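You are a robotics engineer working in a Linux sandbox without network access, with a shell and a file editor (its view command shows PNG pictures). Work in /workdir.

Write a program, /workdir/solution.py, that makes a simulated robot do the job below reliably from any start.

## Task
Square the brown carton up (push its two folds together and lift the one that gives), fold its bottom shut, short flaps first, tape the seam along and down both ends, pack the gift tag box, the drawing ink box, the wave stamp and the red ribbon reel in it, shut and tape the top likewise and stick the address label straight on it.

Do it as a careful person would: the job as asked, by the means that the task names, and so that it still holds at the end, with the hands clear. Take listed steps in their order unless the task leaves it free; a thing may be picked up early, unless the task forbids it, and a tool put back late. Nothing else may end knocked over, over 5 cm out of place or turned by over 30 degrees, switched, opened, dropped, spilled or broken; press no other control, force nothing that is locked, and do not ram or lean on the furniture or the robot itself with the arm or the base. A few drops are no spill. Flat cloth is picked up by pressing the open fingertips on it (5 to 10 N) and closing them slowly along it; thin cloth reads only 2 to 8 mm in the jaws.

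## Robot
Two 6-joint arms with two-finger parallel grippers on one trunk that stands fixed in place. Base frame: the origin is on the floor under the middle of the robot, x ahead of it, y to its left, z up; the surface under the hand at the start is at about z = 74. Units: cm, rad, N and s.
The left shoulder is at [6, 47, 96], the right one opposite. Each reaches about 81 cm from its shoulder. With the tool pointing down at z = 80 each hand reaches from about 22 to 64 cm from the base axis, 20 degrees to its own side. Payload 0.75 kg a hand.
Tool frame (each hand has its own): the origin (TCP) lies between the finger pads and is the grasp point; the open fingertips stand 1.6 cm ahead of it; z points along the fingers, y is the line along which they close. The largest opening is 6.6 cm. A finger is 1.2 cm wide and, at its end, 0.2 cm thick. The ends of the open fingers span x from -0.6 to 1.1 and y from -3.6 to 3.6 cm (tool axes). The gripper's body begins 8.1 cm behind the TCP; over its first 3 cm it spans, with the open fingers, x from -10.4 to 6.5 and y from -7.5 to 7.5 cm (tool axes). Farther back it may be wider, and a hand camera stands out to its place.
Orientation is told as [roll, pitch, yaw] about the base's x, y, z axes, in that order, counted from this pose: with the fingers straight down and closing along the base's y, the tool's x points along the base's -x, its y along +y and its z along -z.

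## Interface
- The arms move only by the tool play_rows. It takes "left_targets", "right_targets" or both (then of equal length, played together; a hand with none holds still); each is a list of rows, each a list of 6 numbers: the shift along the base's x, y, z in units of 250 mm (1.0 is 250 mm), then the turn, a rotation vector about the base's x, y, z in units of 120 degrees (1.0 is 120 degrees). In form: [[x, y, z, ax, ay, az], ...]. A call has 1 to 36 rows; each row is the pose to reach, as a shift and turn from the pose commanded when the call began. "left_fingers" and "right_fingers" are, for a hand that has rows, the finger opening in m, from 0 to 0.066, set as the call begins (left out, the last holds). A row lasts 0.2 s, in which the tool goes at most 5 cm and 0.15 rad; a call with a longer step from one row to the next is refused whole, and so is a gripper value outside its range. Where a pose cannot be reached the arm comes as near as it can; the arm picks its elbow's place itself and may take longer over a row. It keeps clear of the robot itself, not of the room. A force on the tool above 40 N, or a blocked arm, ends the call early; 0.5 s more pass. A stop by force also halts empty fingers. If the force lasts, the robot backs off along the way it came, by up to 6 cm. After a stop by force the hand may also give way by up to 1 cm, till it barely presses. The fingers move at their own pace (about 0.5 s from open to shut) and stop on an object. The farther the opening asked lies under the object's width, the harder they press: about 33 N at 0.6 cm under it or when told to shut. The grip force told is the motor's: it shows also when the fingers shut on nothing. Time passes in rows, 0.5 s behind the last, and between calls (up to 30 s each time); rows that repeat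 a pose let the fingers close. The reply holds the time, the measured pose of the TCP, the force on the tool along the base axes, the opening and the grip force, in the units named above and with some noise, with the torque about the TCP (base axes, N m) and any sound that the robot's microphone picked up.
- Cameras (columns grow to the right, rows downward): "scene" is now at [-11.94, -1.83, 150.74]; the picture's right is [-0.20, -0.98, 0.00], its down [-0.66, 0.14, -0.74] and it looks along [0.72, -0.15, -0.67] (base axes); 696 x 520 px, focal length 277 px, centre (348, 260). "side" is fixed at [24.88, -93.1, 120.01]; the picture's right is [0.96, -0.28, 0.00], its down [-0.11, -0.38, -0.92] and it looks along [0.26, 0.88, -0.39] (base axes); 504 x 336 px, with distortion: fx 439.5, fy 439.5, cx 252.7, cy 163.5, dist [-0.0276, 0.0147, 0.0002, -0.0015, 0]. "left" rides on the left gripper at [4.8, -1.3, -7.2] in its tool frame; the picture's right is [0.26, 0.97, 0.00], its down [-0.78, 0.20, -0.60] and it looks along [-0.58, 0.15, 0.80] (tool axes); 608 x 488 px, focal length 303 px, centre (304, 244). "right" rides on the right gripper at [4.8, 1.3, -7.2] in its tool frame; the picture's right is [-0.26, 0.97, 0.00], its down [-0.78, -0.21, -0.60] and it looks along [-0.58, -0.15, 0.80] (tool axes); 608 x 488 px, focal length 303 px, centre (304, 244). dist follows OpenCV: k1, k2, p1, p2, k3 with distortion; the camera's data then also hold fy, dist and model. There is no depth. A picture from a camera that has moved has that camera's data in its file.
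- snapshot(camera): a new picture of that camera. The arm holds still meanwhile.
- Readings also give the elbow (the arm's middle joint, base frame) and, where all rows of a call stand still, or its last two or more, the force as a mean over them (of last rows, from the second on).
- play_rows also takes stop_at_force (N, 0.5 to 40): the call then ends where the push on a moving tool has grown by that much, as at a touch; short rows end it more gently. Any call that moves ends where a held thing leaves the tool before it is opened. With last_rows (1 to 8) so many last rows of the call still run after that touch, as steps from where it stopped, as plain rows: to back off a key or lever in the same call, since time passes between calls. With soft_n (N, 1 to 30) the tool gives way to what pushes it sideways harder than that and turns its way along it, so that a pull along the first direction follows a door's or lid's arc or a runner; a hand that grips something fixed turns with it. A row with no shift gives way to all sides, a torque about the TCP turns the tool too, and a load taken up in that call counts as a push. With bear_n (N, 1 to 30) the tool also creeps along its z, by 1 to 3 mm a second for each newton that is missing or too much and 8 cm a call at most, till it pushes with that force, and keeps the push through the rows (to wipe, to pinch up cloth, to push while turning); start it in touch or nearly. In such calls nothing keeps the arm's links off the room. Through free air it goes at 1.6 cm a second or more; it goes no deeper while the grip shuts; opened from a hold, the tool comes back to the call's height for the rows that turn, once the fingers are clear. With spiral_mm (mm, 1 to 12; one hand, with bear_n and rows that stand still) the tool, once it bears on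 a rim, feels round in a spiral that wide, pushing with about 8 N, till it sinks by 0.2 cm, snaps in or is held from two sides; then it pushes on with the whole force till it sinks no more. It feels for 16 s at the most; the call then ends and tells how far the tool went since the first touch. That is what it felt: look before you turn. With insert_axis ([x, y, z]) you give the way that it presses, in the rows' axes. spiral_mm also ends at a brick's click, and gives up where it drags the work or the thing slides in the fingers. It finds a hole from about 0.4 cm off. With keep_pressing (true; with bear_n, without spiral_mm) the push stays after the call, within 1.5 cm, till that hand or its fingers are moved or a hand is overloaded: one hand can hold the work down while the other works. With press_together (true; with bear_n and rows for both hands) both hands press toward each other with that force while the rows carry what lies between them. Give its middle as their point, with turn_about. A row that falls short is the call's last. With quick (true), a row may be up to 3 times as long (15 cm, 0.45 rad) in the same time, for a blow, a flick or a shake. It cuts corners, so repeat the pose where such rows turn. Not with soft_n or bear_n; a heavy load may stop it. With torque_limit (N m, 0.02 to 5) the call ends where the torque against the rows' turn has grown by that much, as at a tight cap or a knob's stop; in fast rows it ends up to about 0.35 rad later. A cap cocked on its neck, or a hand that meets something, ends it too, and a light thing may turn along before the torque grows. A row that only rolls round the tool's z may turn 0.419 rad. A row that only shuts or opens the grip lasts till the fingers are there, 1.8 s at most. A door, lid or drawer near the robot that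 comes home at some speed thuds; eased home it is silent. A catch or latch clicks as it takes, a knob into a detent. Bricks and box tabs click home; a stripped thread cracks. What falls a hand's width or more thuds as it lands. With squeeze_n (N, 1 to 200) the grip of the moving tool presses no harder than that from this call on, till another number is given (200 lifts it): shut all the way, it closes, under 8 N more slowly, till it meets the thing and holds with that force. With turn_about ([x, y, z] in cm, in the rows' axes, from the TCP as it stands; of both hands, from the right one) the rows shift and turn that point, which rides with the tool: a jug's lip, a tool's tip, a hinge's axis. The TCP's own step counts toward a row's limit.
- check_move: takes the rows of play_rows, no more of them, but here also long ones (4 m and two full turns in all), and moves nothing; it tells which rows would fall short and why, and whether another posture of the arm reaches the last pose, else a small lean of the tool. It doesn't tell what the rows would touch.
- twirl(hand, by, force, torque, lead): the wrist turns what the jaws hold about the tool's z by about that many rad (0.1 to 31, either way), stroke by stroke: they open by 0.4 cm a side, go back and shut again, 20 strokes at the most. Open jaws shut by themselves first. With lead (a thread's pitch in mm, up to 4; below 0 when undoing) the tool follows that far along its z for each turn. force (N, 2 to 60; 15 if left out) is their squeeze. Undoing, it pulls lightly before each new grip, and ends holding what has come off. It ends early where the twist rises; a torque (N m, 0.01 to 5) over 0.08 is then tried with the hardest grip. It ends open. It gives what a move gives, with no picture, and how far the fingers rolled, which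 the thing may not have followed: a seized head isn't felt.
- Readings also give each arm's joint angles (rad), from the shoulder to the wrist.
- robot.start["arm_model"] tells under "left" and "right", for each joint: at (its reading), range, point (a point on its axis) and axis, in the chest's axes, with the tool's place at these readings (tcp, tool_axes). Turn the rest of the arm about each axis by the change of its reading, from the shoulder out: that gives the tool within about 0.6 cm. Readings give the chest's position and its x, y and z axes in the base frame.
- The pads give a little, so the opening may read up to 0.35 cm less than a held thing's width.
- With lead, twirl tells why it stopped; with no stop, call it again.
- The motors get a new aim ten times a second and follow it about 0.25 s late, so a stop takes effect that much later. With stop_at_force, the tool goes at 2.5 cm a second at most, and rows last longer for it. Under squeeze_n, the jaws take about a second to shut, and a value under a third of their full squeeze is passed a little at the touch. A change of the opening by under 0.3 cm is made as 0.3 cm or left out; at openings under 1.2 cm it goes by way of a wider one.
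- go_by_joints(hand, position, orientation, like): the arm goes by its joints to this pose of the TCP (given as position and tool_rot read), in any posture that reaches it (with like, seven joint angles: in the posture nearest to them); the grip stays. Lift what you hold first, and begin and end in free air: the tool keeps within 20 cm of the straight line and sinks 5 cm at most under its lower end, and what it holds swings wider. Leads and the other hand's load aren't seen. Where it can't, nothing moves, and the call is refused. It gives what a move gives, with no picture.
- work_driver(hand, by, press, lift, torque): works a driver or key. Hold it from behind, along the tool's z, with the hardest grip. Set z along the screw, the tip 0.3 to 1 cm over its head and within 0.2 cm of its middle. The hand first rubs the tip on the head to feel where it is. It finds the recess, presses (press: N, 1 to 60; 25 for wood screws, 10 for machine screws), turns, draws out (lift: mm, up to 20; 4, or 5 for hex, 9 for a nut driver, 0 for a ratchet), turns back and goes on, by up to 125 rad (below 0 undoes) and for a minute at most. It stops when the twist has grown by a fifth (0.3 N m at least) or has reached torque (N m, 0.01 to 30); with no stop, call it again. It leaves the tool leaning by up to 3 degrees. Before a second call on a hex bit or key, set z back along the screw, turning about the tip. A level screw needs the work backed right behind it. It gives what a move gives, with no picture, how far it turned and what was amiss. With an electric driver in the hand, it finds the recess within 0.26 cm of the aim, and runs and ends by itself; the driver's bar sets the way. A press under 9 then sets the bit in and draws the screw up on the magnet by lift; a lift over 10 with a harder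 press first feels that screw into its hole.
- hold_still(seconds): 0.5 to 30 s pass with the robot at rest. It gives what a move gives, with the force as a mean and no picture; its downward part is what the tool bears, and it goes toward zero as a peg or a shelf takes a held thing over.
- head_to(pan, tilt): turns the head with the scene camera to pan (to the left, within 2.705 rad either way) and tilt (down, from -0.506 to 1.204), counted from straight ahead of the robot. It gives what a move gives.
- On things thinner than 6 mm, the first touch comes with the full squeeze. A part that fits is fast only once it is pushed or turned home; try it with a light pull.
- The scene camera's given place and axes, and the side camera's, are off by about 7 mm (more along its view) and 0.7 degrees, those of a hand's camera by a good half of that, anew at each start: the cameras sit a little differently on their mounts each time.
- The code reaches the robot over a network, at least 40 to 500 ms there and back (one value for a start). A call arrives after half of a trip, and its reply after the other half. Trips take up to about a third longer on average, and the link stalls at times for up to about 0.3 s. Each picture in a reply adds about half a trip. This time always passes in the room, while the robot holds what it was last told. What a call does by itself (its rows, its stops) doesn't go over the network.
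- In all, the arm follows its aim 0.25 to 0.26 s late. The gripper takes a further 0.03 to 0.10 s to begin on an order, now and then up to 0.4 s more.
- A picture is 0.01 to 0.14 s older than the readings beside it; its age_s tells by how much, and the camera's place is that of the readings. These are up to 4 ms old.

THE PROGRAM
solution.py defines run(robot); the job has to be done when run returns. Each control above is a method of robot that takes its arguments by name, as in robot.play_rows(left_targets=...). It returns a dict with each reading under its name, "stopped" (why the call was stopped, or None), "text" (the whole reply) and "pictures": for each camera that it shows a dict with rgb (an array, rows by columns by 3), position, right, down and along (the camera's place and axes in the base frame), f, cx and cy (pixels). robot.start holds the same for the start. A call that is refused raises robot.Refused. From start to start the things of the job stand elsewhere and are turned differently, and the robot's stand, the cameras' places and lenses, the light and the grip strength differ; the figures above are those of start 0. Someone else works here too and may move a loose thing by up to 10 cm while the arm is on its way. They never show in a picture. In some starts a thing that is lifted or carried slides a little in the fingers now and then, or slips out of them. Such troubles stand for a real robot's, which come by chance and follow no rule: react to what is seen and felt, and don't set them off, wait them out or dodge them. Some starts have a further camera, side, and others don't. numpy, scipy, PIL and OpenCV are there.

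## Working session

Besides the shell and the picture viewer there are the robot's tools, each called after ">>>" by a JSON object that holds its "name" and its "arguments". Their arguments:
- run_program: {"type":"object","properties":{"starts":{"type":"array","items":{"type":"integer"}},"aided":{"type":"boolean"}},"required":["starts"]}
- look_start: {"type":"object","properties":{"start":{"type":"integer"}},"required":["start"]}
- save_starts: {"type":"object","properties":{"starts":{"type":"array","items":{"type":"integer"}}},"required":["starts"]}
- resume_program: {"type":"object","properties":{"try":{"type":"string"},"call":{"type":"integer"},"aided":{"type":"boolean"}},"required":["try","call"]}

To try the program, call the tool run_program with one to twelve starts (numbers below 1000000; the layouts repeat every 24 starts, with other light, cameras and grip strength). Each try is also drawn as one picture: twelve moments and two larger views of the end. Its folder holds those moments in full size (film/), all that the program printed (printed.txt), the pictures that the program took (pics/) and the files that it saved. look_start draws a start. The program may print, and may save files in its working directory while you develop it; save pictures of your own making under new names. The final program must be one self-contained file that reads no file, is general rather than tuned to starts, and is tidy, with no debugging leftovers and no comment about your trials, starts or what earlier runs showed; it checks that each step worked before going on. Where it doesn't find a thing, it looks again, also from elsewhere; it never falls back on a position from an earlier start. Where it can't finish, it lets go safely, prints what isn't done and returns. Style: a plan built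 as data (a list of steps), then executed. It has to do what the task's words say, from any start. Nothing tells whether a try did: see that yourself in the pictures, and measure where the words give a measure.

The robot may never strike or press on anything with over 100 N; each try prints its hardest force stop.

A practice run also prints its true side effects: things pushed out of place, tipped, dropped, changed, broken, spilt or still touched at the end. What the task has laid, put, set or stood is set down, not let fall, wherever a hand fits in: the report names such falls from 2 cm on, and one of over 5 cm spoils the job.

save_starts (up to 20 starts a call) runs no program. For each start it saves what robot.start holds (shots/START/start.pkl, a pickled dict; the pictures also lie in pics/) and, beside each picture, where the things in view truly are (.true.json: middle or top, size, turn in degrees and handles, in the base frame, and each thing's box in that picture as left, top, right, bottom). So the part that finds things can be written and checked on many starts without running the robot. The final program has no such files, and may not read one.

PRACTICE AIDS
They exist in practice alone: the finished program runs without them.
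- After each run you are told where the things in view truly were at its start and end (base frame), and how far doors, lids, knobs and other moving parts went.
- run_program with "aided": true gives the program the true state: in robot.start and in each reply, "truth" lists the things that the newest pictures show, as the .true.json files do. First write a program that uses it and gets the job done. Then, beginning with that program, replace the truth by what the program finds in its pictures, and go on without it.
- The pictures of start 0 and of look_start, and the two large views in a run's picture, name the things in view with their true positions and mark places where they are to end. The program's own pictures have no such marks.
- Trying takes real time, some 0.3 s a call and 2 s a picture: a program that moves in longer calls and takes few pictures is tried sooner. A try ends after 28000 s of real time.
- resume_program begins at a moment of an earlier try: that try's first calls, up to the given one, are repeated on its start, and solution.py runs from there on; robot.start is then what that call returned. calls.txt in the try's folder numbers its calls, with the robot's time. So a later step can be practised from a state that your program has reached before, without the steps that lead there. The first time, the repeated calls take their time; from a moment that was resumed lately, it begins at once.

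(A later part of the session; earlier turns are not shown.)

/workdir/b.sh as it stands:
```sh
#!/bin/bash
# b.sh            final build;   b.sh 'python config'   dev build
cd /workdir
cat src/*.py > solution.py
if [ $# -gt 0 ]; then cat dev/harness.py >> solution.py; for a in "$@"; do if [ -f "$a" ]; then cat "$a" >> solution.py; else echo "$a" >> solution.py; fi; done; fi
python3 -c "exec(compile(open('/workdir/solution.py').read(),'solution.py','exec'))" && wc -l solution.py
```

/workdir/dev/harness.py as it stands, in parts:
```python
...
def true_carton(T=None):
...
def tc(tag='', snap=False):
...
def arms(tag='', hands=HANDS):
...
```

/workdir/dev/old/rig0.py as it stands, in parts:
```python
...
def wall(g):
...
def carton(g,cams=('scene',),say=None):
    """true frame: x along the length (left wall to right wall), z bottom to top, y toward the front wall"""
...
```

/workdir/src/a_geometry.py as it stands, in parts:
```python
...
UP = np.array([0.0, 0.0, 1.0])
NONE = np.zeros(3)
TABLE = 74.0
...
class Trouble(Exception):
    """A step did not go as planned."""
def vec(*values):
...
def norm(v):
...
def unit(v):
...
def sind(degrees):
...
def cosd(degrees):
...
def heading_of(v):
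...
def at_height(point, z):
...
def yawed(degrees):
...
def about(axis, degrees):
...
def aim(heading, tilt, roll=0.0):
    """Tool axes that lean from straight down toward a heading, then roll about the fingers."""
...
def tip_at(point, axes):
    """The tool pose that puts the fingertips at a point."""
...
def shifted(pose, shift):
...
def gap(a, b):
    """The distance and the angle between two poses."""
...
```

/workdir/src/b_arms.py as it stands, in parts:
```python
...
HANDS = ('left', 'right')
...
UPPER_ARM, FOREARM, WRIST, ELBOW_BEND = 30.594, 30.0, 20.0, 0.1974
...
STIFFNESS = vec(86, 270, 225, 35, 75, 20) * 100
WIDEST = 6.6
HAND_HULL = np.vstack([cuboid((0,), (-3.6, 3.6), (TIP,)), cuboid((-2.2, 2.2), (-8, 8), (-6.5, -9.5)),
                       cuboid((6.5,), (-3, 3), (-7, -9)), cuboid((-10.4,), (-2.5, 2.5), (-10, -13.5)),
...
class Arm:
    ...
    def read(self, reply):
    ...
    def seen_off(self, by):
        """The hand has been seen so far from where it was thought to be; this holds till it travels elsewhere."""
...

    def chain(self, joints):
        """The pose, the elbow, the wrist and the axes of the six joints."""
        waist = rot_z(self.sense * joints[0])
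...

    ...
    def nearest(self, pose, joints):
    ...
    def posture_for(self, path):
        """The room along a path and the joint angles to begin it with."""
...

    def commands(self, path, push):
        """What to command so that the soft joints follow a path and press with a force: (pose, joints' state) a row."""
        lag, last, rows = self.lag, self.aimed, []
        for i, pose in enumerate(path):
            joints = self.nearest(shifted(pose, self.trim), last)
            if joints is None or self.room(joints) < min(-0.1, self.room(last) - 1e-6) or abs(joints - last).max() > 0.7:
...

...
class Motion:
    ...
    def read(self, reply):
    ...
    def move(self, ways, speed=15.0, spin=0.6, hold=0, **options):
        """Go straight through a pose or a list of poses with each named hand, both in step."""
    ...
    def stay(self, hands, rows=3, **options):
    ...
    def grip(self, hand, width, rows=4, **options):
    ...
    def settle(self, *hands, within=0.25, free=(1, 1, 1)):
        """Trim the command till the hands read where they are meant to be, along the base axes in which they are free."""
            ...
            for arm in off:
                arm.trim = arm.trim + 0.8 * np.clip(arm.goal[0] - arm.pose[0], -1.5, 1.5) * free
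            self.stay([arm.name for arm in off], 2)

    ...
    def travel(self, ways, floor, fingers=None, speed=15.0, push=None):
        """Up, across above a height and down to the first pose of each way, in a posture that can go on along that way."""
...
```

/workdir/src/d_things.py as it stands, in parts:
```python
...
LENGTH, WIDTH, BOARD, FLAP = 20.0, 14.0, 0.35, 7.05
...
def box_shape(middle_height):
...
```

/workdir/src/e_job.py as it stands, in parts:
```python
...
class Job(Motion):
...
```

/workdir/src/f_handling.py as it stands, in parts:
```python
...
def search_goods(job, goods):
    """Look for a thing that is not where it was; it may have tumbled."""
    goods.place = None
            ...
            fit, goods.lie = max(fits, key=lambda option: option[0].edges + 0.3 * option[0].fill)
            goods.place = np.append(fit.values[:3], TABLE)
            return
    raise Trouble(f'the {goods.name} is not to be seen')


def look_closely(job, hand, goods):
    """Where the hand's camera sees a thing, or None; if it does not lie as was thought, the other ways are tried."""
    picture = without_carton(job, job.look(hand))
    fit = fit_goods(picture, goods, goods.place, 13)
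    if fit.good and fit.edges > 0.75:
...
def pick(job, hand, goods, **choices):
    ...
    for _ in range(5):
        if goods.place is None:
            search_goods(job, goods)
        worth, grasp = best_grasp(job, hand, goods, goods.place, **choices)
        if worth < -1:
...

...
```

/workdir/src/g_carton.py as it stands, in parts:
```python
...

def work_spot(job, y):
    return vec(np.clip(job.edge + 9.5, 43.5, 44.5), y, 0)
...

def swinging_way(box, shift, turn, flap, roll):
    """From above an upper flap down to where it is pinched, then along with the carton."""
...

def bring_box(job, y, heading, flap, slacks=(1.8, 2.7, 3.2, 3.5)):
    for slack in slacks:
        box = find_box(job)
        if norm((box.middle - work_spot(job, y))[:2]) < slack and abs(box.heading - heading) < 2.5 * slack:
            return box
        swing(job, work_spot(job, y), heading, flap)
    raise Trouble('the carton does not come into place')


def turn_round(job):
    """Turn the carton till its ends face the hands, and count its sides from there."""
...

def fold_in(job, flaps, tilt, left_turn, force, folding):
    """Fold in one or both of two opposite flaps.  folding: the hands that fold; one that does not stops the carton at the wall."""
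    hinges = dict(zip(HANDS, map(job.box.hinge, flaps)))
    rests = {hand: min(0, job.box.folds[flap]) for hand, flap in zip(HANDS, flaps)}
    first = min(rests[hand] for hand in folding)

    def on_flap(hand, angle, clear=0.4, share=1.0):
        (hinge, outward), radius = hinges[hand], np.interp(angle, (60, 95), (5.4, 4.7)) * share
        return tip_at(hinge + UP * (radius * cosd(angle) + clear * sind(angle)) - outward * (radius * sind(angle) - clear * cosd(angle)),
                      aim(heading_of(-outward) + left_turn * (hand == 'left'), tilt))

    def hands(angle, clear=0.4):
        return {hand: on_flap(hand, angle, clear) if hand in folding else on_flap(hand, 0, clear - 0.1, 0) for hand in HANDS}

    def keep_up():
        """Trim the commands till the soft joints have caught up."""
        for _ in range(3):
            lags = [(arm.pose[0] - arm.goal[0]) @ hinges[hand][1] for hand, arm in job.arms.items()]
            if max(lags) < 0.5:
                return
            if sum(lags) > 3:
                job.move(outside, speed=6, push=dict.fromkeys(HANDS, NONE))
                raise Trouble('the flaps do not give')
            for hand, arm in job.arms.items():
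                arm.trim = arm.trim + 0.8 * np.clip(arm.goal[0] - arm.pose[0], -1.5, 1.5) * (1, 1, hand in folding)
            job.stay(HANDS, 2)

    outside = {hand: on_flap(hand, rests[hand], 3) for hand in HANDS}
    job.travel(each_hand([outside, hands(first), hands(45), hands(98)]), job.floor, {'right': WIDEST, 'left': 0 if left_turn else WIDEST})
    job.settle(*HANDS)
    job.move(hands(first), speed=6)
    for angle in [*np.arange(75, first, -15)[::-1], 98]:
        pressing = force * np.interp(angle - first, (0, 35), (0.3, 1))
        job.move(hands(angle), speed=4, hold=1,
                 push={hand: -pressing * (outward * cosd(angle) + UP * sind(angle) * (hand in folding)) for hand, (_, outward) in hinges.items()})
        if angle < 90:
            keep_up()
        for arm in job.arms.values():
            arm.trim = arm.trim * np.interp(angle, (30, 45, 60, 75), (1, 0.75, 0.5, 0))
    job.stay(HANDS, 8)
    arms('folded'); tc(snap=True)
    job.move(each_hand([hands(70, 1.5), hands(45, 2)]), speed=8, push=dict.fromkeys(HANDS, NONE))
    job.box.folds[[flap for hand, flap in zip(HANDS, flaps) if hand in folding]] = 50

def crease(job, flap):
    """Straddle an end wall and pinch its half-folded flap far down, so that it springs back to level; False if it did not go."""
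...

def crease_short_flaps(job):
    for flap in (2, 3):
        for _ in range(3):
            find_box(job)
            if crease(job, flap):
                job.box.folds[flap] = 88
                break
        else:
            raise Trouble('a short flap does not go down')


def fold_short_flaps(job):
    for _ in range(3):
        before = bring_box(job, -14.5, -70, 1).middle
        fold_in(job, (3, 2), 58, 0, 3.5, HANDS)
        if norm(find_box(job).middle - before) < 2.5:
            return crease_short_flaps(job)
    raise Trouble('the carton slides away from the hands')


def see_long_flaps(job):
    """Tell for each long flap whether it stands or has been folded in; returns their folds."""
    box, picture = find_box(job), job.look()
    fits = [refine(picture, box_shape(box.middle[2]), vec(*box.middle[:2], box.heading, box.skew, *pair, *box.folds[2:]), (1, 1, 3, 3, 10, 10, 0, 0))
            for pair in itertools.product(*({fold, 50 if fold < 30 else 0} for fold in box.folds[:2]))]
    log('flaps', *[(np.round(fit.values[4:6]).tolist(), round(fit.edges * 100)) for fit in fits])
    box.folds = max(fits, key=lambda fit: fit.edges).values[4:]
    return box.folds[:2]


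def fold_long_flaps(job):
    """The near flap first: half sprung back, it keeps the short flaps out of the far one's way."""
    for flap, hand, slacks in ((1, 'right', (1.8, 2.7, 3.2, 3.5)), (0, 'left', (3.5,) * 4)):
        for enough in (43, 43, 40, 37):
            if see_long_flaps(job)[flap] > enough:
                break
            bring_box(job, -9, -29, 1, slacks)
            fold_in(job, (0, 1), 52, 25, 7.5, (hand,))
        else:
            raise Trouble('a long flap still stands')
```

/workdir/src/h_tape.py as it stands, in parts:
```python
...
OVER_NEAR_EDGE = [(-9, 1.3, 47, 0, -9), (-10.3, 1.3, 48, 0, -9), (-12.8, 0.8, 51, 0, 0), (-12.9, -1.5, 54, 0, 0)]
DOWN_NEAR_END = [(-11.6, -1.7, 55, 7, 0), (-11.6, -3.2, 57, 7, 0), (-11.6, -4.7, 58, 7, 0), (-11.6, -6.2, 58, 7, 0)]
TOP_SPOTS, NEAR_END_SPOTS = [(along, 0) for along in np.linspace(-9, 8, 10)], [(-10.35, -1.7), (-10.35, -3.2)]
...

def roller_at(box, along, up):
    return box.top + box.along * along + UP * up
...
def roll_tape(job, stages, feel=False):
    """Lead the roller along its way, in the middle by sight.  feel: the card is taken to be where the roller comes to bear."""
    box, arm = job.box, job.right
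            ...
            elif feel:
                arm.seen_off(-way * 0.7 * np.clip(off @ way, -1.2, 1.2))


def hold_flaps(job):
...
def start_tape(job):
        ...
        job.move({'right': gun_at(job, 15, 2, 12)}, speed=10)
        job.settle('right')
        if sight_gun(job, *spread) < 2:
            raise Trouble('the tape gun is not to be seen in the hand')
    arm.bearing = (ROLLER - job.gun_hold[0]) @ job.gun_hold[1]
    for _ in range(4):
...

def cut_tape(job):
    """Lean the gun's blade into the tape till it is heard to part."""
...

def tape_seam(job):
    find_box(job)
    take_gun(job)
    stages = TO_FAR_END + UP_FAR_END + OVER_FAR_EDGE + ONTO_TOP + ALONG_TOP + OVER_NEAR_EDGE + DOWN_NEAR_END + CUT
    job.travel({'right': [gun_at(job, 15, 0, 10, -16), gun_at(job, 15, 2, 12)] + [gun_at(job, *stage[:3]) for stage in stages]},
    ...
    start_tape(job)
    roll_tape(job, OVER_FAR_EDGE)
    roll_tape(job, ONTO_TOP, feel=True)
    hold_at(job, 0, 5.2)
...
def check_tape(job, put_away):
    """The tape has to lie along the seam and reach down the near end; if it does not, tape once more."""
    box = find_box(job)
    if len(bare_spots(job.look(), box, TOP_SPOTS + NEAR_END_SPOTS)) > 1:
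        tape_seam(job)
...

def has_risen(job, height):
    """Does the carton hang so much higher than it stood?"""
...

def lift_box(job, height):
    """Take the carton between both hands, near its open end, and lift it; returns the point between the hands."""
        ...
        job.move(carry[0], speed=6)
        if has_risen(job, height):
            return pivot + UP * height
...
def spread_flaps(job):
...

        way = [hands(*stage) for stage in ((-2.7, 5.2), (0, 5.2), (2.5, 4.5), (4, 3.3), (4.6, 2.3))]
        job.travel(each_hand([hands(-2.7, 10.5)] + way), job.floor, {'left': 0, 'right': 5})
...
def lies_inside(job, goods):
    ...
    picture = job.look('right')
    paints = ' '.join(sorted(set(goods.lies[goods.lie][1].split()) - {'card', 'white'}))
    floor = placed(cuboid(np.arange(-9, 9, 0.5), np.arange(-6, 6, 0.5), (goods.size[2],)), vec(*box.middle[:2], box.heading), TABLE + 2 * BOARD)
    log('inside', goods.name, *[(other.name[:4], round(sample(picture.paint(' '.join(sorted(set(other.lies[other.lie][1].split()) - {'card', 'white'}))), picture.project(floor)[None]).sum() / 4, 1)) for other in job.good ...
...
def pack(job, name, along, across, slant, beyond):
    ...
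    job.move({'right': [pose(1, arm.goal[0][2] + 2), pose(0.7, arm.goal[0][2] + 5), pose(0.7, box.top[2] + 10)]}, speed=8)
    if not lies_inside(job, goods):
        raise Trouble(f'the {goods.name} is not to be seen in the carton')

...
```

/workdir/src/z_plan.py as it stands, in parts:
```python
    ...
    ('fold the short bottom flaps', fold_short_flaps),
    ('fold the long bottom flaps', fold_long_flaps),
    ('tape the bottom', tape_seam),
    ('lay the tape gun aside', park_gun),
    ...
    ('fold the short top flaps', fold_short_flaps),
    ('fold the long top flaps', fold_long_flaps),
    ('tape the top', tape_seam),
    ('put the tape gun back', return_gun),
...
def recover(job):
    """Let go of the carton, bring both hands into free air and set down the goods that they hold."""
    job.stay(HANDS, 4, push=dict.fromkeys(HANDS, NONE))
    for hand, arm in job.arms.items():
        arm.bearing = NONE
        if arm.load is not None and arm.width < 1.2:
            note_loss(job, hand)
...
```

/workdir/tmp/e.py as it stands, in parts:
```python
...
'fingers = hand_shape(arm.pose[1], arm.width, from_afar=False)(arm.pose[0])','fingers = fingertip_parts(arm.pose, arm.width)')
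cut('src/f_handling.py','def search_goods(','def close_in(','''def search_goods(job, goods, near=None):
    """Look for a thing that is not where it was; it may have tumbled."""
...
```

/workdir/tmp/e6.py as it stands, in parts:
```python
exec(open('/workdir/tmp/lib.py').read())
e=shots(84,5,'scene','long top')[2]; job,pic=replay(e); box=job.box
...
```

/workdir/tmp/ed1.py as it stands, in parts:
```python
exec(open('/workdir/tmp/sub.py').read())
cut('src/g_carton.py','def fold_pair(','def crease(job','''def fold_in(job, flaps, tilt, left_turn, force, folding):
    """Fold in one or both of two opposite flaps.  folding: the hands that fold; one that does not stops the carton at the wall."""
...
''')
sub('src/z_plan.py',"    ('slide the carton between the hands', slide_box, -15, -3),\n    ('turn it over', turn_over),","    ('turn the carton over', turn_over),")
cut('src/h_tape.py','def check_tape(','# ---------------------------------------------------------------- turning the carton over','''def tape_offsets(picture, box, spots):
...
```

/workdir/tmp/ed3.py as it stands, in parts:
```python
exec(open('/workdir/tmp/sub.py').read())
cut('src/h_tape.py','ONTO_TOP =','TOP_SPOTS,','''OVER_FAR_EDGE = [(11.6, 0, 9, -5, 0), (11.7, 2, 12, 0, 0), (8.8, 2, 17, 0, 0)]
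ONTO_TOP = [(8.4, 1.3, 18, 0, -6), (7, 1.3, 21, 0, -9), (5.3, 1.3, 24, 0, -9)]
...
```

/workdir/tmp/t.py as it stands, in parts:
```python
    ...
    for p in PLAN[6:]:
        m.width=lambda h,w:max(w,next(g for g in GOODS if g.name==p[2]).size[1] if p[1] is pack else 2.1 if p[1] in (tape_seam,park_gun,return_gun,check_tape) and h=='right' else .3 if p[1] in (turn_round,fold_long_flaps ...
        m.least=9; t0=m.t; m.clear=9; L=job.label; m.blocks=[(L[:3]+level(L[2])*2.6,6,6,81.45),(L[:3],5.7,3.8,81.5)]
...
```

```bash
cd /workdir; for s in 1 2; do t0=$(grep -m1 'stand it on' runs/084_start$s/log.txt | cut -d' ' -f1); awk -v a=$t0 '$2>=a+4 && $2<=a+27' runs/084_start$s/trace.txt | sed 's/attempt>//; s/fold_short_flaps>//; s/fold_in>//' | cut -c1-150; echo; done; grep -m1 -A1 'folded' runs/084_start2/log.txt | cut -c1-150
```

```text
243 366 travel L [38.7 -0.6 102.5] d[-0 0 -0.5] F[-2 4 0] w6.6 R [48.3 -28.1 102.5] d[-0.1 -0 0 ] F[-6 -0 -0] w6.6
244 367 travel>move L [38.7 -0.6 97 ] d[0 -0.1 -0.5] F[0 -0 1] w6.6 R [48.3 -28.1 97 ] d[0.1 0 0.3] F[0 -0 1] w6.6
245 368 settle>stay L [38.7 -0.6 97 ] d[-0 -0 -0.6] F[3 -2 -1] w6.6 R [48.3 -28.1 97 ] d[0 0 -0] F[2 -0 2] w6.6
246 369 settle>stay L [38.7 -0.6 97 ] d[-0.1 0.1 -0.7] F[1 -3 -2] w6.6
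247 370 settle>stay L [38.7 -0.6 97 ] d[0.1 -0.1 0.5] F[-1 -1 -2] w6.6
248 371 move L [39.6 -3.1 97 ] d[0.1 -0.1 1 ] F[-3 4 1] w6.6 R [47.5 -25.6 97 ] d[0 -0 -0.7] F[7 1 -2] w6.6
249 372 move L [40 -4.4 96.9] d[0.2 0 0.9] F[-3 7 2] w6.6 R [47.1 -24.3 96.9] d[0.2 -0.4 -0.5] F[8 -2 -1] w6.6
250 374 move L [40.4 -5.7 96.5] d[0.3 0.1 0.8] F[-4 7 2] w6.6 R [46.6 -23 96.5] d[0.2 -0.6 -0.4] F[7 -4 -0] w6.6
251 375 keep_up>stay L [40.4 -5.7 96.5] d[0.2 -0 0.8] F[-0 4 5] w6.6 R [46.6 -23 96.5] d[0 -0.3 -0.3] F[8 -3 -0] w6.6
252 376 move L [40.8 -6.8 95.7] d[0.2 0 0.7] F[-6 11 6] w6.6 R [46.3 -21.9 95.7] d[0.5 -0.8 0 ] F[5 -5 2] w6.6
253 377 keep_up>stay L [40.8 -6.8 95.7] d[0.3 -0.1 0.5] F[-3 6 7] w6.6 R [46.3 -21.9 95.7] d[0.4 -0.5 -0.2] F[9 -6 1] w6.6
254 378 keep_up>stay L [40.8 -6.8 95.7] d[0.2 0 0.1] F[2 2 9] w6.6 R [46.3 -21.9 95.7] d[0.1 -0.1 -0.2] F[9 -6 0] w6.6
255 379 move L [41.1 -7.7 94.7] d[0.5 0.3 0.2] F[-8 15 11] w6.6 R [46 -21 94.7] d[0.4 -0.5 0.5] F[2 -9 10] w6.57
256 380 keep_up>stay L [41.1 -7.7 94.7] d[0.7 0.3 0.1] F[-4 13 10] w6.6 R [46 -21 94.7] d[0.5 -0.4 0.5] F[3 -10 14] w6.57
257 381 keep_up>stay L [41.1 -7.7 94.7] d[0.6 0.3 -0 ] F[-0 8 8] w6.57 R [46 -21 94.7] d[0.4 -0.4 0.4] F[6 -11 17] w6.57
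258 382 move L [41.2 -8.1 93.3] d[1 0.4 0.9] F[-7 17 16] w6.57 R [45.9 -20.6 93.3] d[0.6 -0.5 1.3] F[-1 -9 20] w6.57
259 384 keep_up>stay L [41.2 -8.1 93.3] d[-1.1 -1.1 0.6] F[-1 2 14] w6.6 R [45.9 -20.6 93.3] d[0.7 -0.2 0.9] F[7 -9 28] w6.57
260 385 move L [41.2 -7.9 91.4] d[0.8 -0.4 2.5] F[-4 7 22] w6.6 R [45.9 -20.7 91.4] d[0.8 -0 2.7] F[-4 -4 27] w6.6
261 387 stay L [41.2 -7.9 91.4] d[0.8 -0.4 2.5] F[-2 4 17] w6.6 R [45.9 -20.7 91.4] d[0.8 -0 2.7] F[-3 -4 26] w6.57

220 318 travel L [38.5 0 102.5] d[0.1 -0 -0.4] F[-1 2 0] w6.59 R [48.5 -27.7 102.5] d[0 0 0] F[-6 0 1] w6.59
221 319 travel>move L [38.5 0 96.8] d[0 0 -0.3] F[1 0 1] w6.59 R [48.5 -27.7 97 ] d[-0 0.1 0.1] F[-0 0 2] w6.59
222 320 settle>stay L [38.5 0 96.8] d[0 0.1 -0.7] F[-0 -0 1] w6.59
223 321 settle>stay L [38.5 0 96.8] d[0 0.2 -0.8] F[1 -0 -2] w6.59
224 322 settle>stay L [38.5 0 96.8] d[0.1 -0.2 0.3] F[1 -2 -1] w6.59
225 323 move L [39.3 -2.4 97 ] d[0 -0.1 1 ] F[-3 3 0] w6.59 R [47.8 -25.7 97 ] d[-0 0 -0.7] F[8 1 -2] w6.59
226 324 move L [39.4 -2.8 97 ] d[-0.1 -0.3 1.1] F[-4 4 0] w6.59 R [47.7 -25.2 97 ] d[-0.1 0.3 -0.4] F[6 -0 -2] w6.59
227 325 move L [39.9 -4.2 96.9] d[0.1 -0.1 0.9] F[-3 8 1] w6.59 R [47.2 -23.9 96.9] d[0.2 -0.4 -0.3] F[8 -3 0] w6.59
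228 326 move L [40.3 -5.5 96.5] d[0.1 -0.1 0.9] F[-5 8 2] w6.59 R [46.8 -22.6 96.5] d[0.3 -0.5 -0.2] F[6 -3 1] w6.59
229 327 keep_up>stay L [40.3 -5.5 96.5] d[0.1 -0.2 0.7] F[0 1 5] w6.59 R [46.8 -22.6 96.5] d[0.1 -0.2 -0.3] F[8 -4 1] w6.59
230 328 move L [40.7 -6.6 95.7] d[-0 -0.2 0.6] F[-3 5 5] w6.59 R [46.4 -21.5 95.7] d[0.2 -0.3 0 ] F[6 -6 3] w6.59
231 330 move L [41 -7.5 94.7] d[-0.1 -0.2 0.3] F[-2 4 6] w6.59 R [46.1 -20.6 94.7] d[0.2 -0.2 0.2] F[3 -4 6] w6.59
232 331 move L [41.1 -7.8 93.3] d[0 -0.1 0 ] F[-3 5 7] w6.59 R [46 -20.3 93.3] d[-0 0.1 -0 ] F[2 -1 7] w6.59
233 332 move L [41 -7.7 91.4] d[-0.1 -0.1 -0.6] F[0 -1 4] w6.59 R [46 -20.4 91.4] d[-0.2 0.2 -0.2] F[-2 1 6] w6.59
234 334 stay L [41 -7.7 91.4] d[-0.1 -0.1 -0.6] F[0 -0 6] w6.59 R [46 -20.4 91.4] d[-0.2 0.2 -0.2] F[-0 2 4] w6.59
236 336 move L [40.3 -5.5 96.9] d[-0 -0.1 -0.8] F[4 -5 -1] w6.59 R [46.8 -22.6 96.9] d[0.1 -0 -0.1] F[3 -0 -2] w6.59
237 337 travel>lift>move L [40.3 -5.5 102.5] d[-0.1 -0.1 -0.9] F[0 -0 -3] w6.59 R [46.8 -22.6 102.5] d[0.2 0 -0.2] F[1 -0 -2] w6.59

334 folded L [40.9 -7.8 90.8] d [-0.1 -0.1 -0.6] F [0. -0. 6.] w 6.6 R [45.9 -20.2 91.2] d [-0.2 0.2 -0.2] F [-0. 2. 4.] w 6.6
334 TRUE c [43.2 -13.7 86.1] ex -68.9 ez [-0.0, 0.0, -1.0] th 87 lb111 rb110
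```

```bash
cd /workdir; cat tmp/lib.py | head -60; nproc
```

```text
import glob,json,pickle,time,sys
for f in sorted(glob.glob('/workdir/src/*.py')): exec(compile(open(f).read(),f,'exec'))
np.set_printoptions(precision=2,suppress=True,linewidth=170)
def load(png):
    j=json.load(open(png[:-4]+'.json')); j['rgb']=cv2.imread(png)[...,::-1]; return j
def truth(s):
    T={}
    for f in glob.glob(f'/workdir/shots/{s}/pics/*.true.json'):
        t=json.load(open(f))
        for e in (t if isinstance(t,list) else t.get('things',t)): T[e['name']]=e
    return T
def draw(pic,parts,sc=3,pad=12,size=None,im=None,text=''):
    px=np.vstack([pic.project(p) for _,p in parts]); lo=np.floor(px.min(0)-pad).astype(int); hi=np.ceil(px.max(0)+pad).astype(int)
    if size:
        m=(lo+hi)//2; r=int((hi-lo).max()/2); lo=m-r; hi=m+r; sc=size/(2*r)
    src=(pic.rgb if im is None else np.dstack([im*255]*3))[...,::-1]
    M=np.float32([[sc,0,(-lo[0])*sc],[0,sc,(-lo[1])*sc]]); o=cv2.warpAffine(np.ascontiguousarray(src),M,(size,size) if size else tuple(((hi-lo)*sc).astype(int)),flags=cv2.INTER_CUBIC)
    o=(255*(o.clip(0,255)/255)**.75).astype(np.uint8)
    for n,rows in outline_samples(pic,parts).items():
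        P=px[rows[:,0].astype(int)]*(1-rows[:,2:3])+px[rows[:,1].astype(int)]*rows[:,2:3]
        for p in P: cv2.circle(o,tuple(((p-lo)*sc).round().astype(int).tolist()),0 if size and size<200 else 1,(255,0,255),-1)
    cv2.putText(o,text,(2,11),0,.38,(0,255,255),1)
    return o
def grid(ims,n,f='/workdir/tmp/m.png'):
    h=max(i.shape[0] for i in ims); w=max(i.shape[1] for i in ims)
    ims=[np.pad(i,((0,h-i.shape[0]),(0,w-i.shape[1]),(0,0))) for i in ims]; ims+=[ims[0]*0]*(-len(ims)%n)
    cv2.imwrite(f,np.vstack([np.hstack(ims[i:i+n]) for i in range(0,len(ims),n)]))
exec(open('/workdir/dev/harness.py').read())
def rundir(r,s=None):
    L=sorted(glob.glob('/workdir/runs/%s_start%s'%('*' if r=='l' else '%03d'%int(r),'*' if s is None else s)))
    return L[-1]
def shots(r,s=None,cam=None,step=None):
    d=rundir(r,s); S=pickle.load(open(d+'/shots.pkl','rb')); fs=sorted((f for f in glob.glob(d+'/pics/*.png') if not f.split('/')[-1].startswith('000')),key=lambda f:int(f.split('/')[-1].split('_')[0]))
    for e,f in zip(S,fs[-len(S):] if len(fs)>len(S) else fs): e['file']=f
    return [e for e in S if (cam is None or e['camera']==cam) and (step is None or step in e['step'])]
def replay(e):
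    class Rb:
        def snapshot(s,camera):
            return dict(e.get('reply',{}),pictures={camera:dict(e['raw'],rgb=cv2.imread(e['file'])[...,::-1])})
    job=object.__new__(Job); job.__dict__.update(thaw(e['job'])); job.left,job.right=job.arms['left'],job.arms['right']; job.robot=Rb()
    if 'scene' not in job.mounts:
        job.mounts=dict.fromkeys(('scene',*HANDS),np.zeros(6))
        for a in job.arms.values(): a.misread=np.zeros(6)
    return job,job.look(e['camera'])
print=_print
def tc(*a,**k): pass
def log(*a): print(*[np.round(x,1) if isinstance(x,(float,np.ndarray)) else x for x in a])
np.set_printoptions(precision=2)
2
```

```bash
cd /workdir; cat > tmp/t20.py <<'E'
exec(open('/workdir/tmp/lib.py').read())
def see(pic,box,flap,guesses):
    unit_=np.eye(4)[flap]
    fits=[refine(pic, box_shape(box.middle[2]), vec(*box.middle[:2], box.heading, box.skew, *(box.folds+unit_*(g-box.folds[flap]))), (1,1,3,3,*unit_*10)) for g in guesses]
    return [(round(f.values[4+flap]),round(f.edges*100),round(f.fill*100)) for f in fits]
for s in (1,2,5,10,12,16):
    S=shots(84,s,'scene','fold the long')
    last=None
    for k,e in enumerate(S):
        job,pic=replay(e); r=true_carton(e['truth'])
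        if not r or any(gap(job.arms[h].goal,PARK[h])[0]>2 for h in HANDS): continue
        key=(np.round(r[0]).tolist(),r[3])
        if key==last: continue
        last=key
        f=fit_box(pic,job.box,12,30); box=Box(at_height(f.values,job.box.middle[2]),f.values[2],f.values[3],f.values[4:])
        T=r[3]; x='b' if box.middle[2]>80 else 't'
        print(s,round(e['t']),round(box.heading),[T.get(a+x) for a in 'bfrl'],*( [see(pic,box,k,(88,68)) for k in (2,3)] if box.folds[1]<10 else [see(pic,box,k,(0,25,50)) for k in (0,1)]))
E
python3 tmp/t20.py 2>&1 | tr -d ',' | cut -c1-150 | head -50
```

```text
1 473 -58 [None -15 70 84] [(88 92 94) (68 92 94)] [(88 92 94) (68 92 94)]
1 492 -29 [-1 -14 70 84] [(88 86 94) (69 86 94)] [(88 86 94) (68 86 94)]
1 522 -31 [1 -11 71 83] [(89 93 94) (69 94 94)] [(88 94 94) (68 94 94)]
1 551 -32 [1 -11 72 83] [(89 96 94) (69 95 94)] [(88 95 94) (68 96 94)]
1 570 -28 [1 -12 72 83] [(89 88 94) (69 88 93)] [(88 88 94) (68 85 94)]
1 598 -30 [1 -11 72 83] [(89 93 94) (69 94 94)] [(88 93 94) (68 93 94)]
2 378 -66 [-1 -1 86 88] [(87 92 95) (68 92 95)] [(88 92 95) (68 92 95)]
2 399 -29 [-1 -1 86 88] [(89 96 93) (69 96 93)] [(88 96 93) (68 96 93)]
2 428 -27 [0 50 89 90] [(0 95 94) (24 73 94) (49 63 93)] [(0 79 93) (25 85 92) (53 94 94)]
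2 458 -28 [51 49 89 89] [(0 72 84) (27 84 93) (51 94 93)] [(0 79 92) (25 83 92) (52 94 93)]
5 460 -67 [0 0 88 92] [(87 98 94) (67 98 94)] [(88 98 94) (68 98 94)]
5 480 -30 [0 1 88 92] [(88 94 94) (68 95 94)] [(88 95 94) (68 94 94)]
5 508 -28 [1 50 89 89] [(1 95 94) (25 73 95) (50 62 94)] [(0 82 93) (25 87 93) (51 97 94)]
5 536 -28 [51 50 88 88] [(0 71 84) (26 88 94) (52 97 94)] [(0 83 93) (25 86 93) (51 97 94)]
5 1315 -72 [-36 None 86 84] [(87 90 90) (68 91 90)] [(88 90 90) (68 90 90)]
10 489 -69 [0 0 86 81] [(87 96 95) (68 97 95)] [(88 96 95) (68 96 95)]
10 512 -29 [0 1 86 81] [(88 98 94) (68 99 94)] [(88 98 94) (68 98 94)]
10 543 -28 [0 50 87 86] [(-1 95 95) (0 95 95) (50 62 95)] [(0 81 94) (28 87 94) (53 96 95)]
10 581 -28 [51 50 88 88] [(0 67 83) (27 79 94) (53 92 94)] [(0 82 93) (27 87 93) (52 92 94)]
12 522 -65 [0 0 90 92] [(87 97 93) (68 97 93)] [(88 97 93) (68 97 93)]
12 545 -29 [0 0 90 92] [(88 92 93) (68 91 93)] [(88 92 93) (68 92 93)]
12 576 -31 [0 25 90 89] [(88 79 93) (68 79 93)] [(88 79 93) (68 79 93)]
12 576 -31 [0 25 None 89] [(88 79 93) (68 80 93)] [(88 79 93) (68 80 93)]
12 611 -30 [51 25 90 89] [(0 68 83) (27 85 92) (52 92 92)] [(0 87 92) (25 98 92) (49 92 92)]
16 589 -67 [0 0 88 82] [(88 93 93) (68 94 93)] [(88 93 93) (68 93 93)]
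16 610 -28 [0 -1 None 82] [(89 92 91) (68 91 91)] [(88 92 91) (68 92 91)]
16 642 -27 [2 50 None 88] [(2 88 92) (24 69 92) (50 60 91)] [(10 82 92) (23 82 92) (55 89 92)]
16 671 -26 [51 49 None 88] [(0 64 81) (25 79 91) (53 90 91)] [(0 79 90) (22 85 91) (48 88 91)]
```

```bash
cd /workdir; cp -r src dev/old/src_2320; cat > tmp/e1.py <<'E'
exec(open('/workdir/tmp/sub.py').read())
# arms
sub('src/b_arms.py',
"WIDEST = 6.6\n","WIDEST, REACH = 6.6, 59.3\n",
"""    def commands(self, path, push):
""","""    def within_reach(self, pose):
        \"\"\"The pose, drawn in if it is a little too far off.\"\"\"
        out = pose[0] - pose[1][:, 2] * WRIST - self.shoulder
        return shifted(pose, -unit(out) * np.clip(norm(out) - REACH, 0, 3))

    def commands(self, path, push):
""",
"joints = self.nearest(shifted(pose, self.trim), last)","joints = self.nearest(self.within_reach(shifted(pose, self.trim)), last)",
"""    def chain(self, joints):
""","""    def catch_up(self, free):
        \"\"\"Trim the command by what the hand is off its goal along these base axes.\"\"\"
        trim = self.trim + 0.8 * np.clip(self.goal[0] - self.pose[0], -1.5, 1.5) * free
        self.trim = trim * 3 / max(3, norm(trim))

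    def chain(self, joints):
""",
"arm.trim = arm.trim + 0.8 * np.clip(arm.goal[0] - arm.pose[0], -1.5, 1.5) * free","arm.catch_up(free)",
)
# carton
cut('src/g_carton.py','def swinging_way','def bring_box','''def swinging_way(box, shift, turn, flap, roll, lean):
    """From above an upper flap down to where it is pinched, then along with the carton.  lean: the hand's, in the flap's plane."""
    (hinge, outward), fold = box.hinge(flap), box.folds[flap]
    rise = UP * cosd(fold) - outward * sind(fold)
    axes = about(outward * cosd(fold) + UP * sind(fold), lean) @ aim(heading_of(outward), fold, roll)
    way = [(box.middle + shift * share + yawed(turn * share) @ (hinge - box.middle + rise * (FLAP - 2)), yawed(turn * share) @ axes)
           for share in np.linspace(0, 1, 7)]
    return [shifted(way[0], rise * 5), *way, shifted(way[-1], yawed(turn) @ rise * 5)]


def swing(job, spot, heading, flap):
    """Pinch a standing flap, this one if it can be reached, and slide the carton to a spot and a heading."""
    box = job.box
    shift, turn = at_height(spot - box.middle, 0), heading - box.heading
    flaps = [k for k in dict.fromkeys((flap, 1, 0, 2, 3)) if box.folds[k] < (60 if k < 2 else 20)]
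    options = []
    for k, hand, roll, lean in itertools.product(flaps, HANDS, (90, -90), (0, 20, -20)):
        way = swinging_way(box, shift, turn, k, roll, lean)
        room = job.arms[hand].posture_for(way)[0]
        liking = 1 + (k == flap) + (hand == 'right') + 3 * (box.folds[k] < 20) + 0.5 * (lean == 0)
        options.append((min(room, 0.4) + (room > 0.02) * liking, hand, way))
    _, hand, way = max(options, key=lambda option: option[0])
    job.travel({hand: way}, job.floor, {hand: 4.5})
    job.settle(hand)
    job.move({hand: way[1]}, speed=8)
    job.grip(hand, 0, 4, squeeze_n=200)
    log('pinch', hand, job.arms[hand].width)
    if not 0.05 < job.arms[hand].width < 0.8:
        raise Trouble('the flap is not in the fingers')
    job.box = Box(box.middle + shift, heading, box.skew, box.folds)
    job.move({hand: way[2:-1]}, speed=8, spin=0.5, hold=1)
    job.settle(hand, within=0.5, free=(1, 1, 0))
    job.grip(hand, 3, 2)
    job.move({hand: way[-1]})


def is_placed(job, y, heading, slack):
    return norm((job.box.middle - work_spot(job, y))[:2]) < slack and abs(job.box.heading - heading) < 2.5 * slack


''')
cut('src/g_carton.py','def bring_box','def turn_round','''def bring_box(job, y, heading, flap, slacks=(1.8, 2.7, 3.2, 3.5)):
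    for slack in slacks:
        box = find_box(job)
        if is_placed(job, y, heading, slack):
            return box
        swing(job, work_spot(job, y), heading, flap)
    raise Trouble('the carton does not come into place')


''')
sub('src/g_carton.py',"def work_spot(job, y):",'''def check_unmoved(job):
    """With the hands nearly there, make sure that the carton still stands where it was seen."""
    box = job.box
    fit = fit_box(job.look(), box, 12, 30)
    if is_clear(fit) and (norm(fit.values[:2] - box.middle[:2]) > 2.5 or abs(fit.values[2] - box.heading) > 10):
        raise Trouble('the carton has been moved')


def work_spot(job, y):''')
cut('src/g_carton.py','def fold_in','def crease(','''def fold_in(job, flaps, tilt, left_turn, force, folding):
    """Fold in one or both of two opposite flaps.  folding: the hands that fold; one that does not stops the carton at the wall."""
    hinges = dict(zip(HANDS, map(job.box.hinge, flaps)))
    rests = {hand: min(0, job.box.folds[flap]) for hand, flap in zip(HANDS, flaps)}
    first = min(rests[hand] for hand in folding)

    def on_flap(hand, angle, clear=0.4, share=1.0):
        (hinge, outward), radius = hinges[hand], np.interp(angle, (0, 60, 95), (5.8, 4.9, 4.6)) * share
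        return tip_at(hinge + UP * (radius * cosd(angle) + clear * sind(angle)) - outward * (radius * sind(angle) - clear * cosd(angle)),
                      aim(heading_of(-outward) + left_turn * (hand == 'left'), tilt))

    def hands(angle, clear=0.4, drift=NONE):
        return {hand: shifted(on_flap(hand, angle, clear), drift) if hand in folding else on_flap(hand, 0, clear - 0.1, 0) for hand in HANDS}

    def lag(hand):
        return (job.arms[hand].pose[0] - job.arms[hand].goal[0]) @ hinges[hand][1]

    def keep_up():
        """Trim the commands till the soft joints have caught up."""
        for _ in range(3):
            if sum(map(lag, HANDS)) > 3 or max(norm(arm.force) for arm in job.arms.values()) > 13 + 2.2 * force:
                job.move(outside, speed=6, push=dict.fromkeys(HANDS, NONE))
                raise Trouble('the flaps do not give')
            if max(map(lag, HANDS)) < 0.5:
                return
            for hand, arm in job.arms.items():
                arm.catch_up((1, 1, hand in folding))
            job.stay(HANDS, 2)

    outside = {hand: on_flap(hand, rests[hand], 3) for hand in HANDS}
    job.travel(each_hand([outside, hands(first), hands(45), hands(98)]), job.floor, {'right': 5.4, 'left': 0 if left_turn else 5.4})
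    job.settle(*HANDS)
    check_unmoved(job)
    job.move(hands(first), speed=6)
    for angle in [*np.arange(75, first, -15)[::-1], 98]:
        pressing = force * np.interp(angle - first, (0, 35), (0.3, 1))
        drift = sum((hinges[hand][1] * max(0, lag(hand)) for hand in HANDS if hand not in folding), NONE)
        job.move(hands(angle, drift=drift * (angle < 70)), speed=4, hold=1,
                 push={hand: -pressing * (outward * cosd(angle) + UP * sind(angle) * (hand in folding)) for hand, (_, outward) in hinges.items()})
        if angle < 90:
            keep_up()
        for arm in job.arms.values():
            arm.trim = arm.trim * np.interp(angle, (30, 45, 60, 75), (1, 0.75, 0.5, 0))
    job.stay(HANDS, 8)
    arms('folded'); tc(snap=True)
    job.move(each_hand([hands(70, 1.5), hands(45, 2)]), speed=8, push=dict.fromkeys(HANDS, NONE))
    job.box.folds[[flap for hand, flap in zip(HANDS, flaps) if hand in folding]] = 50


''')
cut('src/g_carton.py','def crease_short_flaps',None,'''def crease_short_flaps(job):
    for flap in (2, 3):
        for _ in range(4):
            before = job.box.middle
            creased = crease(job, flap)
            if norm(find_box(job).middle - before) < 2.5 and creased:
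                job.box.folds[flap] = 88
                break
        else:
            raise Trouble('a short flap does not go down')


def fold_short_flaps(job):
    for _ in range(3):
        before = bring_box(job, -14.5, -70, 1).middle
        fold_in(job, (3, 2), 58, 0, 3.5, HANDS)
        if norm(find_box(job).middle - before) < 2.5:
            return crease_short_flaps(job)
    raise Trouble('the carton slides away from the hands')


def see_long_flap(job, flap):
    """How far a long flap has stayed folded in."""
    box, picture, which = find_box(job), job.look(), np.arange(4) == flap
    fits = [refine(picture, box_shape(box.middle[2]), vec(*box.middle[:2], box.heading, box.skew, *np.where(which, fold, box.folds)),
                   (1, 1, 3, 3, *which * 10)) for fold in (-25, 0, 25, 50)]
    log('flaps', *[(round(fit.values[4 + flap]), round(fit.edges * 100)) for fit in fits])
    box.folds = max(fits, key=lambda fit: fit.edges).values[4:]
    return box.folds[flap]


def fold_long_flap(job, flap, slacks):
    """The near flap comes first: half sprung back, it keeps the short flaps out of the far one's way."""
    for enough in (43, 43, 40, 37):
        see_long_flap(job, flap)
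        bring_box(job, -9, -29, 1, slacks)
        fold_in(job, (0, 1), 52, 25, 7.5, (HANDS[flap],))
        if see_long_flap(job, flap) > enough:
            return
    raise Trouble('a long flap still stands')
''')
sub('src/g_carton.py',"""        see_long_flap(job, flap)
        bring_box""","""        bring_box""","""    for enough in (43, 43, 40, 37):
""","""    see_long_flap(job, flap)
    for enough in (43, 43, 40, 37):
""")
sub('src/z_plan.py',"""    ('fold the long bottom flaps', fold_long_flaps),
""","""    ('fold the near long bottom flap', fold_long_flap, 1, (1.8, 2.7, 3.2, 3.5)),
    ('fold the far long bottom flap', fold_long_flap, 0, (3.5,) * 4),
""","""    ('fold the long top flaps', fold_long_flaps),
""","""    ('fold the near long top flap', fold_long_flap, 1, (1.8, 2.7, 3.2, 3.5)),
    ('fold the far long top flap', fold_long_flap, 0, (3.5,) * 4),
""","""    job.stay(HANDS, 4, push=dict.fromkeys(HANDS, NONE))
    for hand, arm in job.arms.items():
        arm.bearing = NONE
""","""    for arm in job.arms.values():
        arm.trim = arm.bearing = NONE
    job.stay(HANDS, 4, push=dict.fromkeys(HANDS, NONE))
    for hand, arm in job.arms.items():
""")
# tape
cut('src/h_tape.py','DOWN_NEAR_END =','def roller_at','''DOWN_NEAR_END = [(-11.6, -1.7, 56, 5.5, 0), (-11.6, -3.1, 59, 5.5, 0), (-11.6, -4.5, 61, 5.5, 0), (-11.6, -5.8, 61, 5.5, 0)]
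CUT = [(-11.6, -5.8, 46, 4, 0), (-11.6, -5.8, 36, 4, 0), (-11.8, -5.8, 30, 4, 0), (-12, -5.8, 24, 5, 0)]
TOP_SPOTS, NEAR_END_SPOTS = [(along, 0) for along in np.linspace(-9, 8, 10)], [(-10.35, -1.7), (-10.35, -3.2)]


''')
sub('src/h_tape.py',"""                arm.seen_off(-way * 0.7 * np.clip(off @ way, -1.2, 1.2))
""","""                arm.seen_off(-way * 0.7 * np.clip(off @ way, -1.2, 1.2))
    return off
""",'''"""Lead the roller along its way, in the middle by sight.  feel: the card is taken to be where the roller comes to bear."""''',
'''"""Lead the roller along its way, in the middle by sight; returns how far off it ends.
    feel: the card is taken to be where the roller comes to bear."""''',
'''def cut_tape(job):''','''def cross_far_edge(job):
    """Lift the roller onto the top; higher, if it stays behind the edge."""
    for _ in range(3):
        if roll_tape(job, OVER_FAR_EDGE) @ job.box.along < 1.5:
            return
        job.right.trim = NONE
        job.right.seen_off(-UP)
    raise Trouble('the roller does not come over the edge')


def cut_tape(job):''',
"    roll_tape(job, OVER_FAR_EDGE)\n    roll_tape(job, ONTO_TOP","    cross_far_edge(job)\n    roll_tape(job, ONTO_TOP",
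"""def tape_seam(job):
    find_box(job)
    take_gun(job)
""","""def place_for_taping(job):
    box = find_box(job)
    if is_placed(job, -9, -29, 4.5):
        return
    if job.right.load is not None:
        park_gun(job)
    if min(see_long_flap(job, flap) for flap in (0, 1)) < 65:
        bring_box(job, -9, -29, 1)
    else:
        drag_box(job, -9, -29)


def tape_seam(job):
    place_for_taping(job)
    take_gun(job)
""","    box = find_box(job)\n    if is_placed(job, -9, -29, 4.5)","    find_box(job)\n    if is_placed(job, -9, -29, 4.5)",
"if min(see_long_flap(job, flap) for flap in (0, 1)) < 65:","if see_long_flap(job, 1) < 65:",
"((-2.7, 5.2), (0, 5.2), (2.5, 4.5), (4, 3.3), (4.6, 2.3))","((-2.7, 5.2), (0, 5.2), (2.5, 4.5), (3.7, 3.6), (4.3, 2.9))",
"""    job.settle('right')
    job.move({'right': pose(0.7, foot + 5)}, speed=8)
""","""    job.settle('right')
    check_unmoved(job)
    job.move({'right': pose(0.7, foot + 5)}, speed=8)
""",
"- {'card', 'white'}))\n","- {'card', 'rubber', 'white'}))\n",
"    if not lies_inside(job, goods):\n        raise Trouble(f'the {goods.name} is not to be seen in the carton')",
"    if not lies_inside(job, goods) and search_goods(job, goods):\n        raise Trouble(f'the {goods.name} lies beside the carton')",
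)
sub('src/g_carton.py',"for fold in (-25, 0, 25, 50)]","for fold in range(-25, 90, 25)]")
cut('src/h_tape.py','def has_risen','def lift_box','''def rise_of(job, height):
    """How much higher the carton hangs than it stood, up to about this height."""
    picture, box = job.look(), job.box

    def shape(values):
        return [(paints, part + UP * values[3]) for paints, part in box_shape(box.middle[2])(vec(*values[:3], box.skew, *box.folds))]

    fits = [refine(picture, shape, vec(*box.middle[:2], box.heading, rise), (1, 1, 4, 3)) for rise in np.linspace(0, height, 4)]
    log('risen', *[(round(fit.values[3], 1), round(fit.edges * 100), round(fit.fill * 100)) for fit in fits]); tc()
    return max(fits, key=lambda fit: fit.edges * fit.fill).values[3]


''')
sub('src/h_tape.py',"if has_risen(job, height):","if rise_of(job, height) > height / 2:")
sub('src/f_handling.py','''"""Look for a thing that is not where it was; it may have tumbled."""''','''"""Look on the table for a thing that is not where it was; it may have tumbled.  False if it is not to be seen."""''',
"""            goods.place = np.append(fit.values[:3], TABLE)
            return
    raise Trouble(f'the {goods.name} is not to be seen')
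""","""            goods.place = np.append(fit.values[:3], TABLE)
            return True
    return False


def know_place(job, goods):
    if goods.place is None and not search_goods(job, goods):
        raise Trouble(f'the {goods.name} is not to be seen')
""","""        if goods.place is None:
            search_goods(job, goods)
        worth""","""        know_place(job, goods)
        worth""","""            if goods.place is None:
                search_goods(job, goods)
""","""            know_place(job, goods)
""")
E
python3 tmp/e1.py && ./b.sh && sed -i 's/^def see_long_flaps(job): .*/def see_long_flap(job,k): return find_box(job).folds[k]\ndef check_unmoved(job): pass/; s/^def has_risen(job,h): .*/def rise_of(job,h): return h/; s/fold_long_flaps/fold_long_flap/' tmp/t.py && time python3 tmp/t.py 2>&1 | cut -c1-170
```

```text
2498 solution.py
0 [63.5  6.5  1.  81.5]
ok 881.7999999999996 2 474
21 [69.1 14.1  4.  81.5]
ok 883.1999999999997 2 474
16 [ 53.5  11.9 -14.   81.5]
    FEEDER turn the carton over 0.9 ('left', [46.0, -3.0, 85.0])
ok 908.8999999999994 2 491
22 [ 61.2  11.7 -26.   81.5]
ok 882.2999999999995 2 473
2 [58.8  2.6  7.  81.5]
     take the address label 0.12 ('left', 6, [41.0, -12.0, 95.0], 53.1)
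     lay the label on the top 0.12 ('left', 6, [41.0, -12.0, 95.0], 53.1)
ok 884.4999999999995 0 471
16 [ 53.5  11.9 -14.   81.5]
    FEEDER turn the carton over 0.9 ('left', [46.0, -3.0, 85.0])
ok 883.7999999999996 2 474
real	0m16.057s
user	0m16.115s
sys	0m0.107s
```

```bash
cd /workdir; ./b.sh "EXTRA=inspect"
```

```text
2625 solution.py
```

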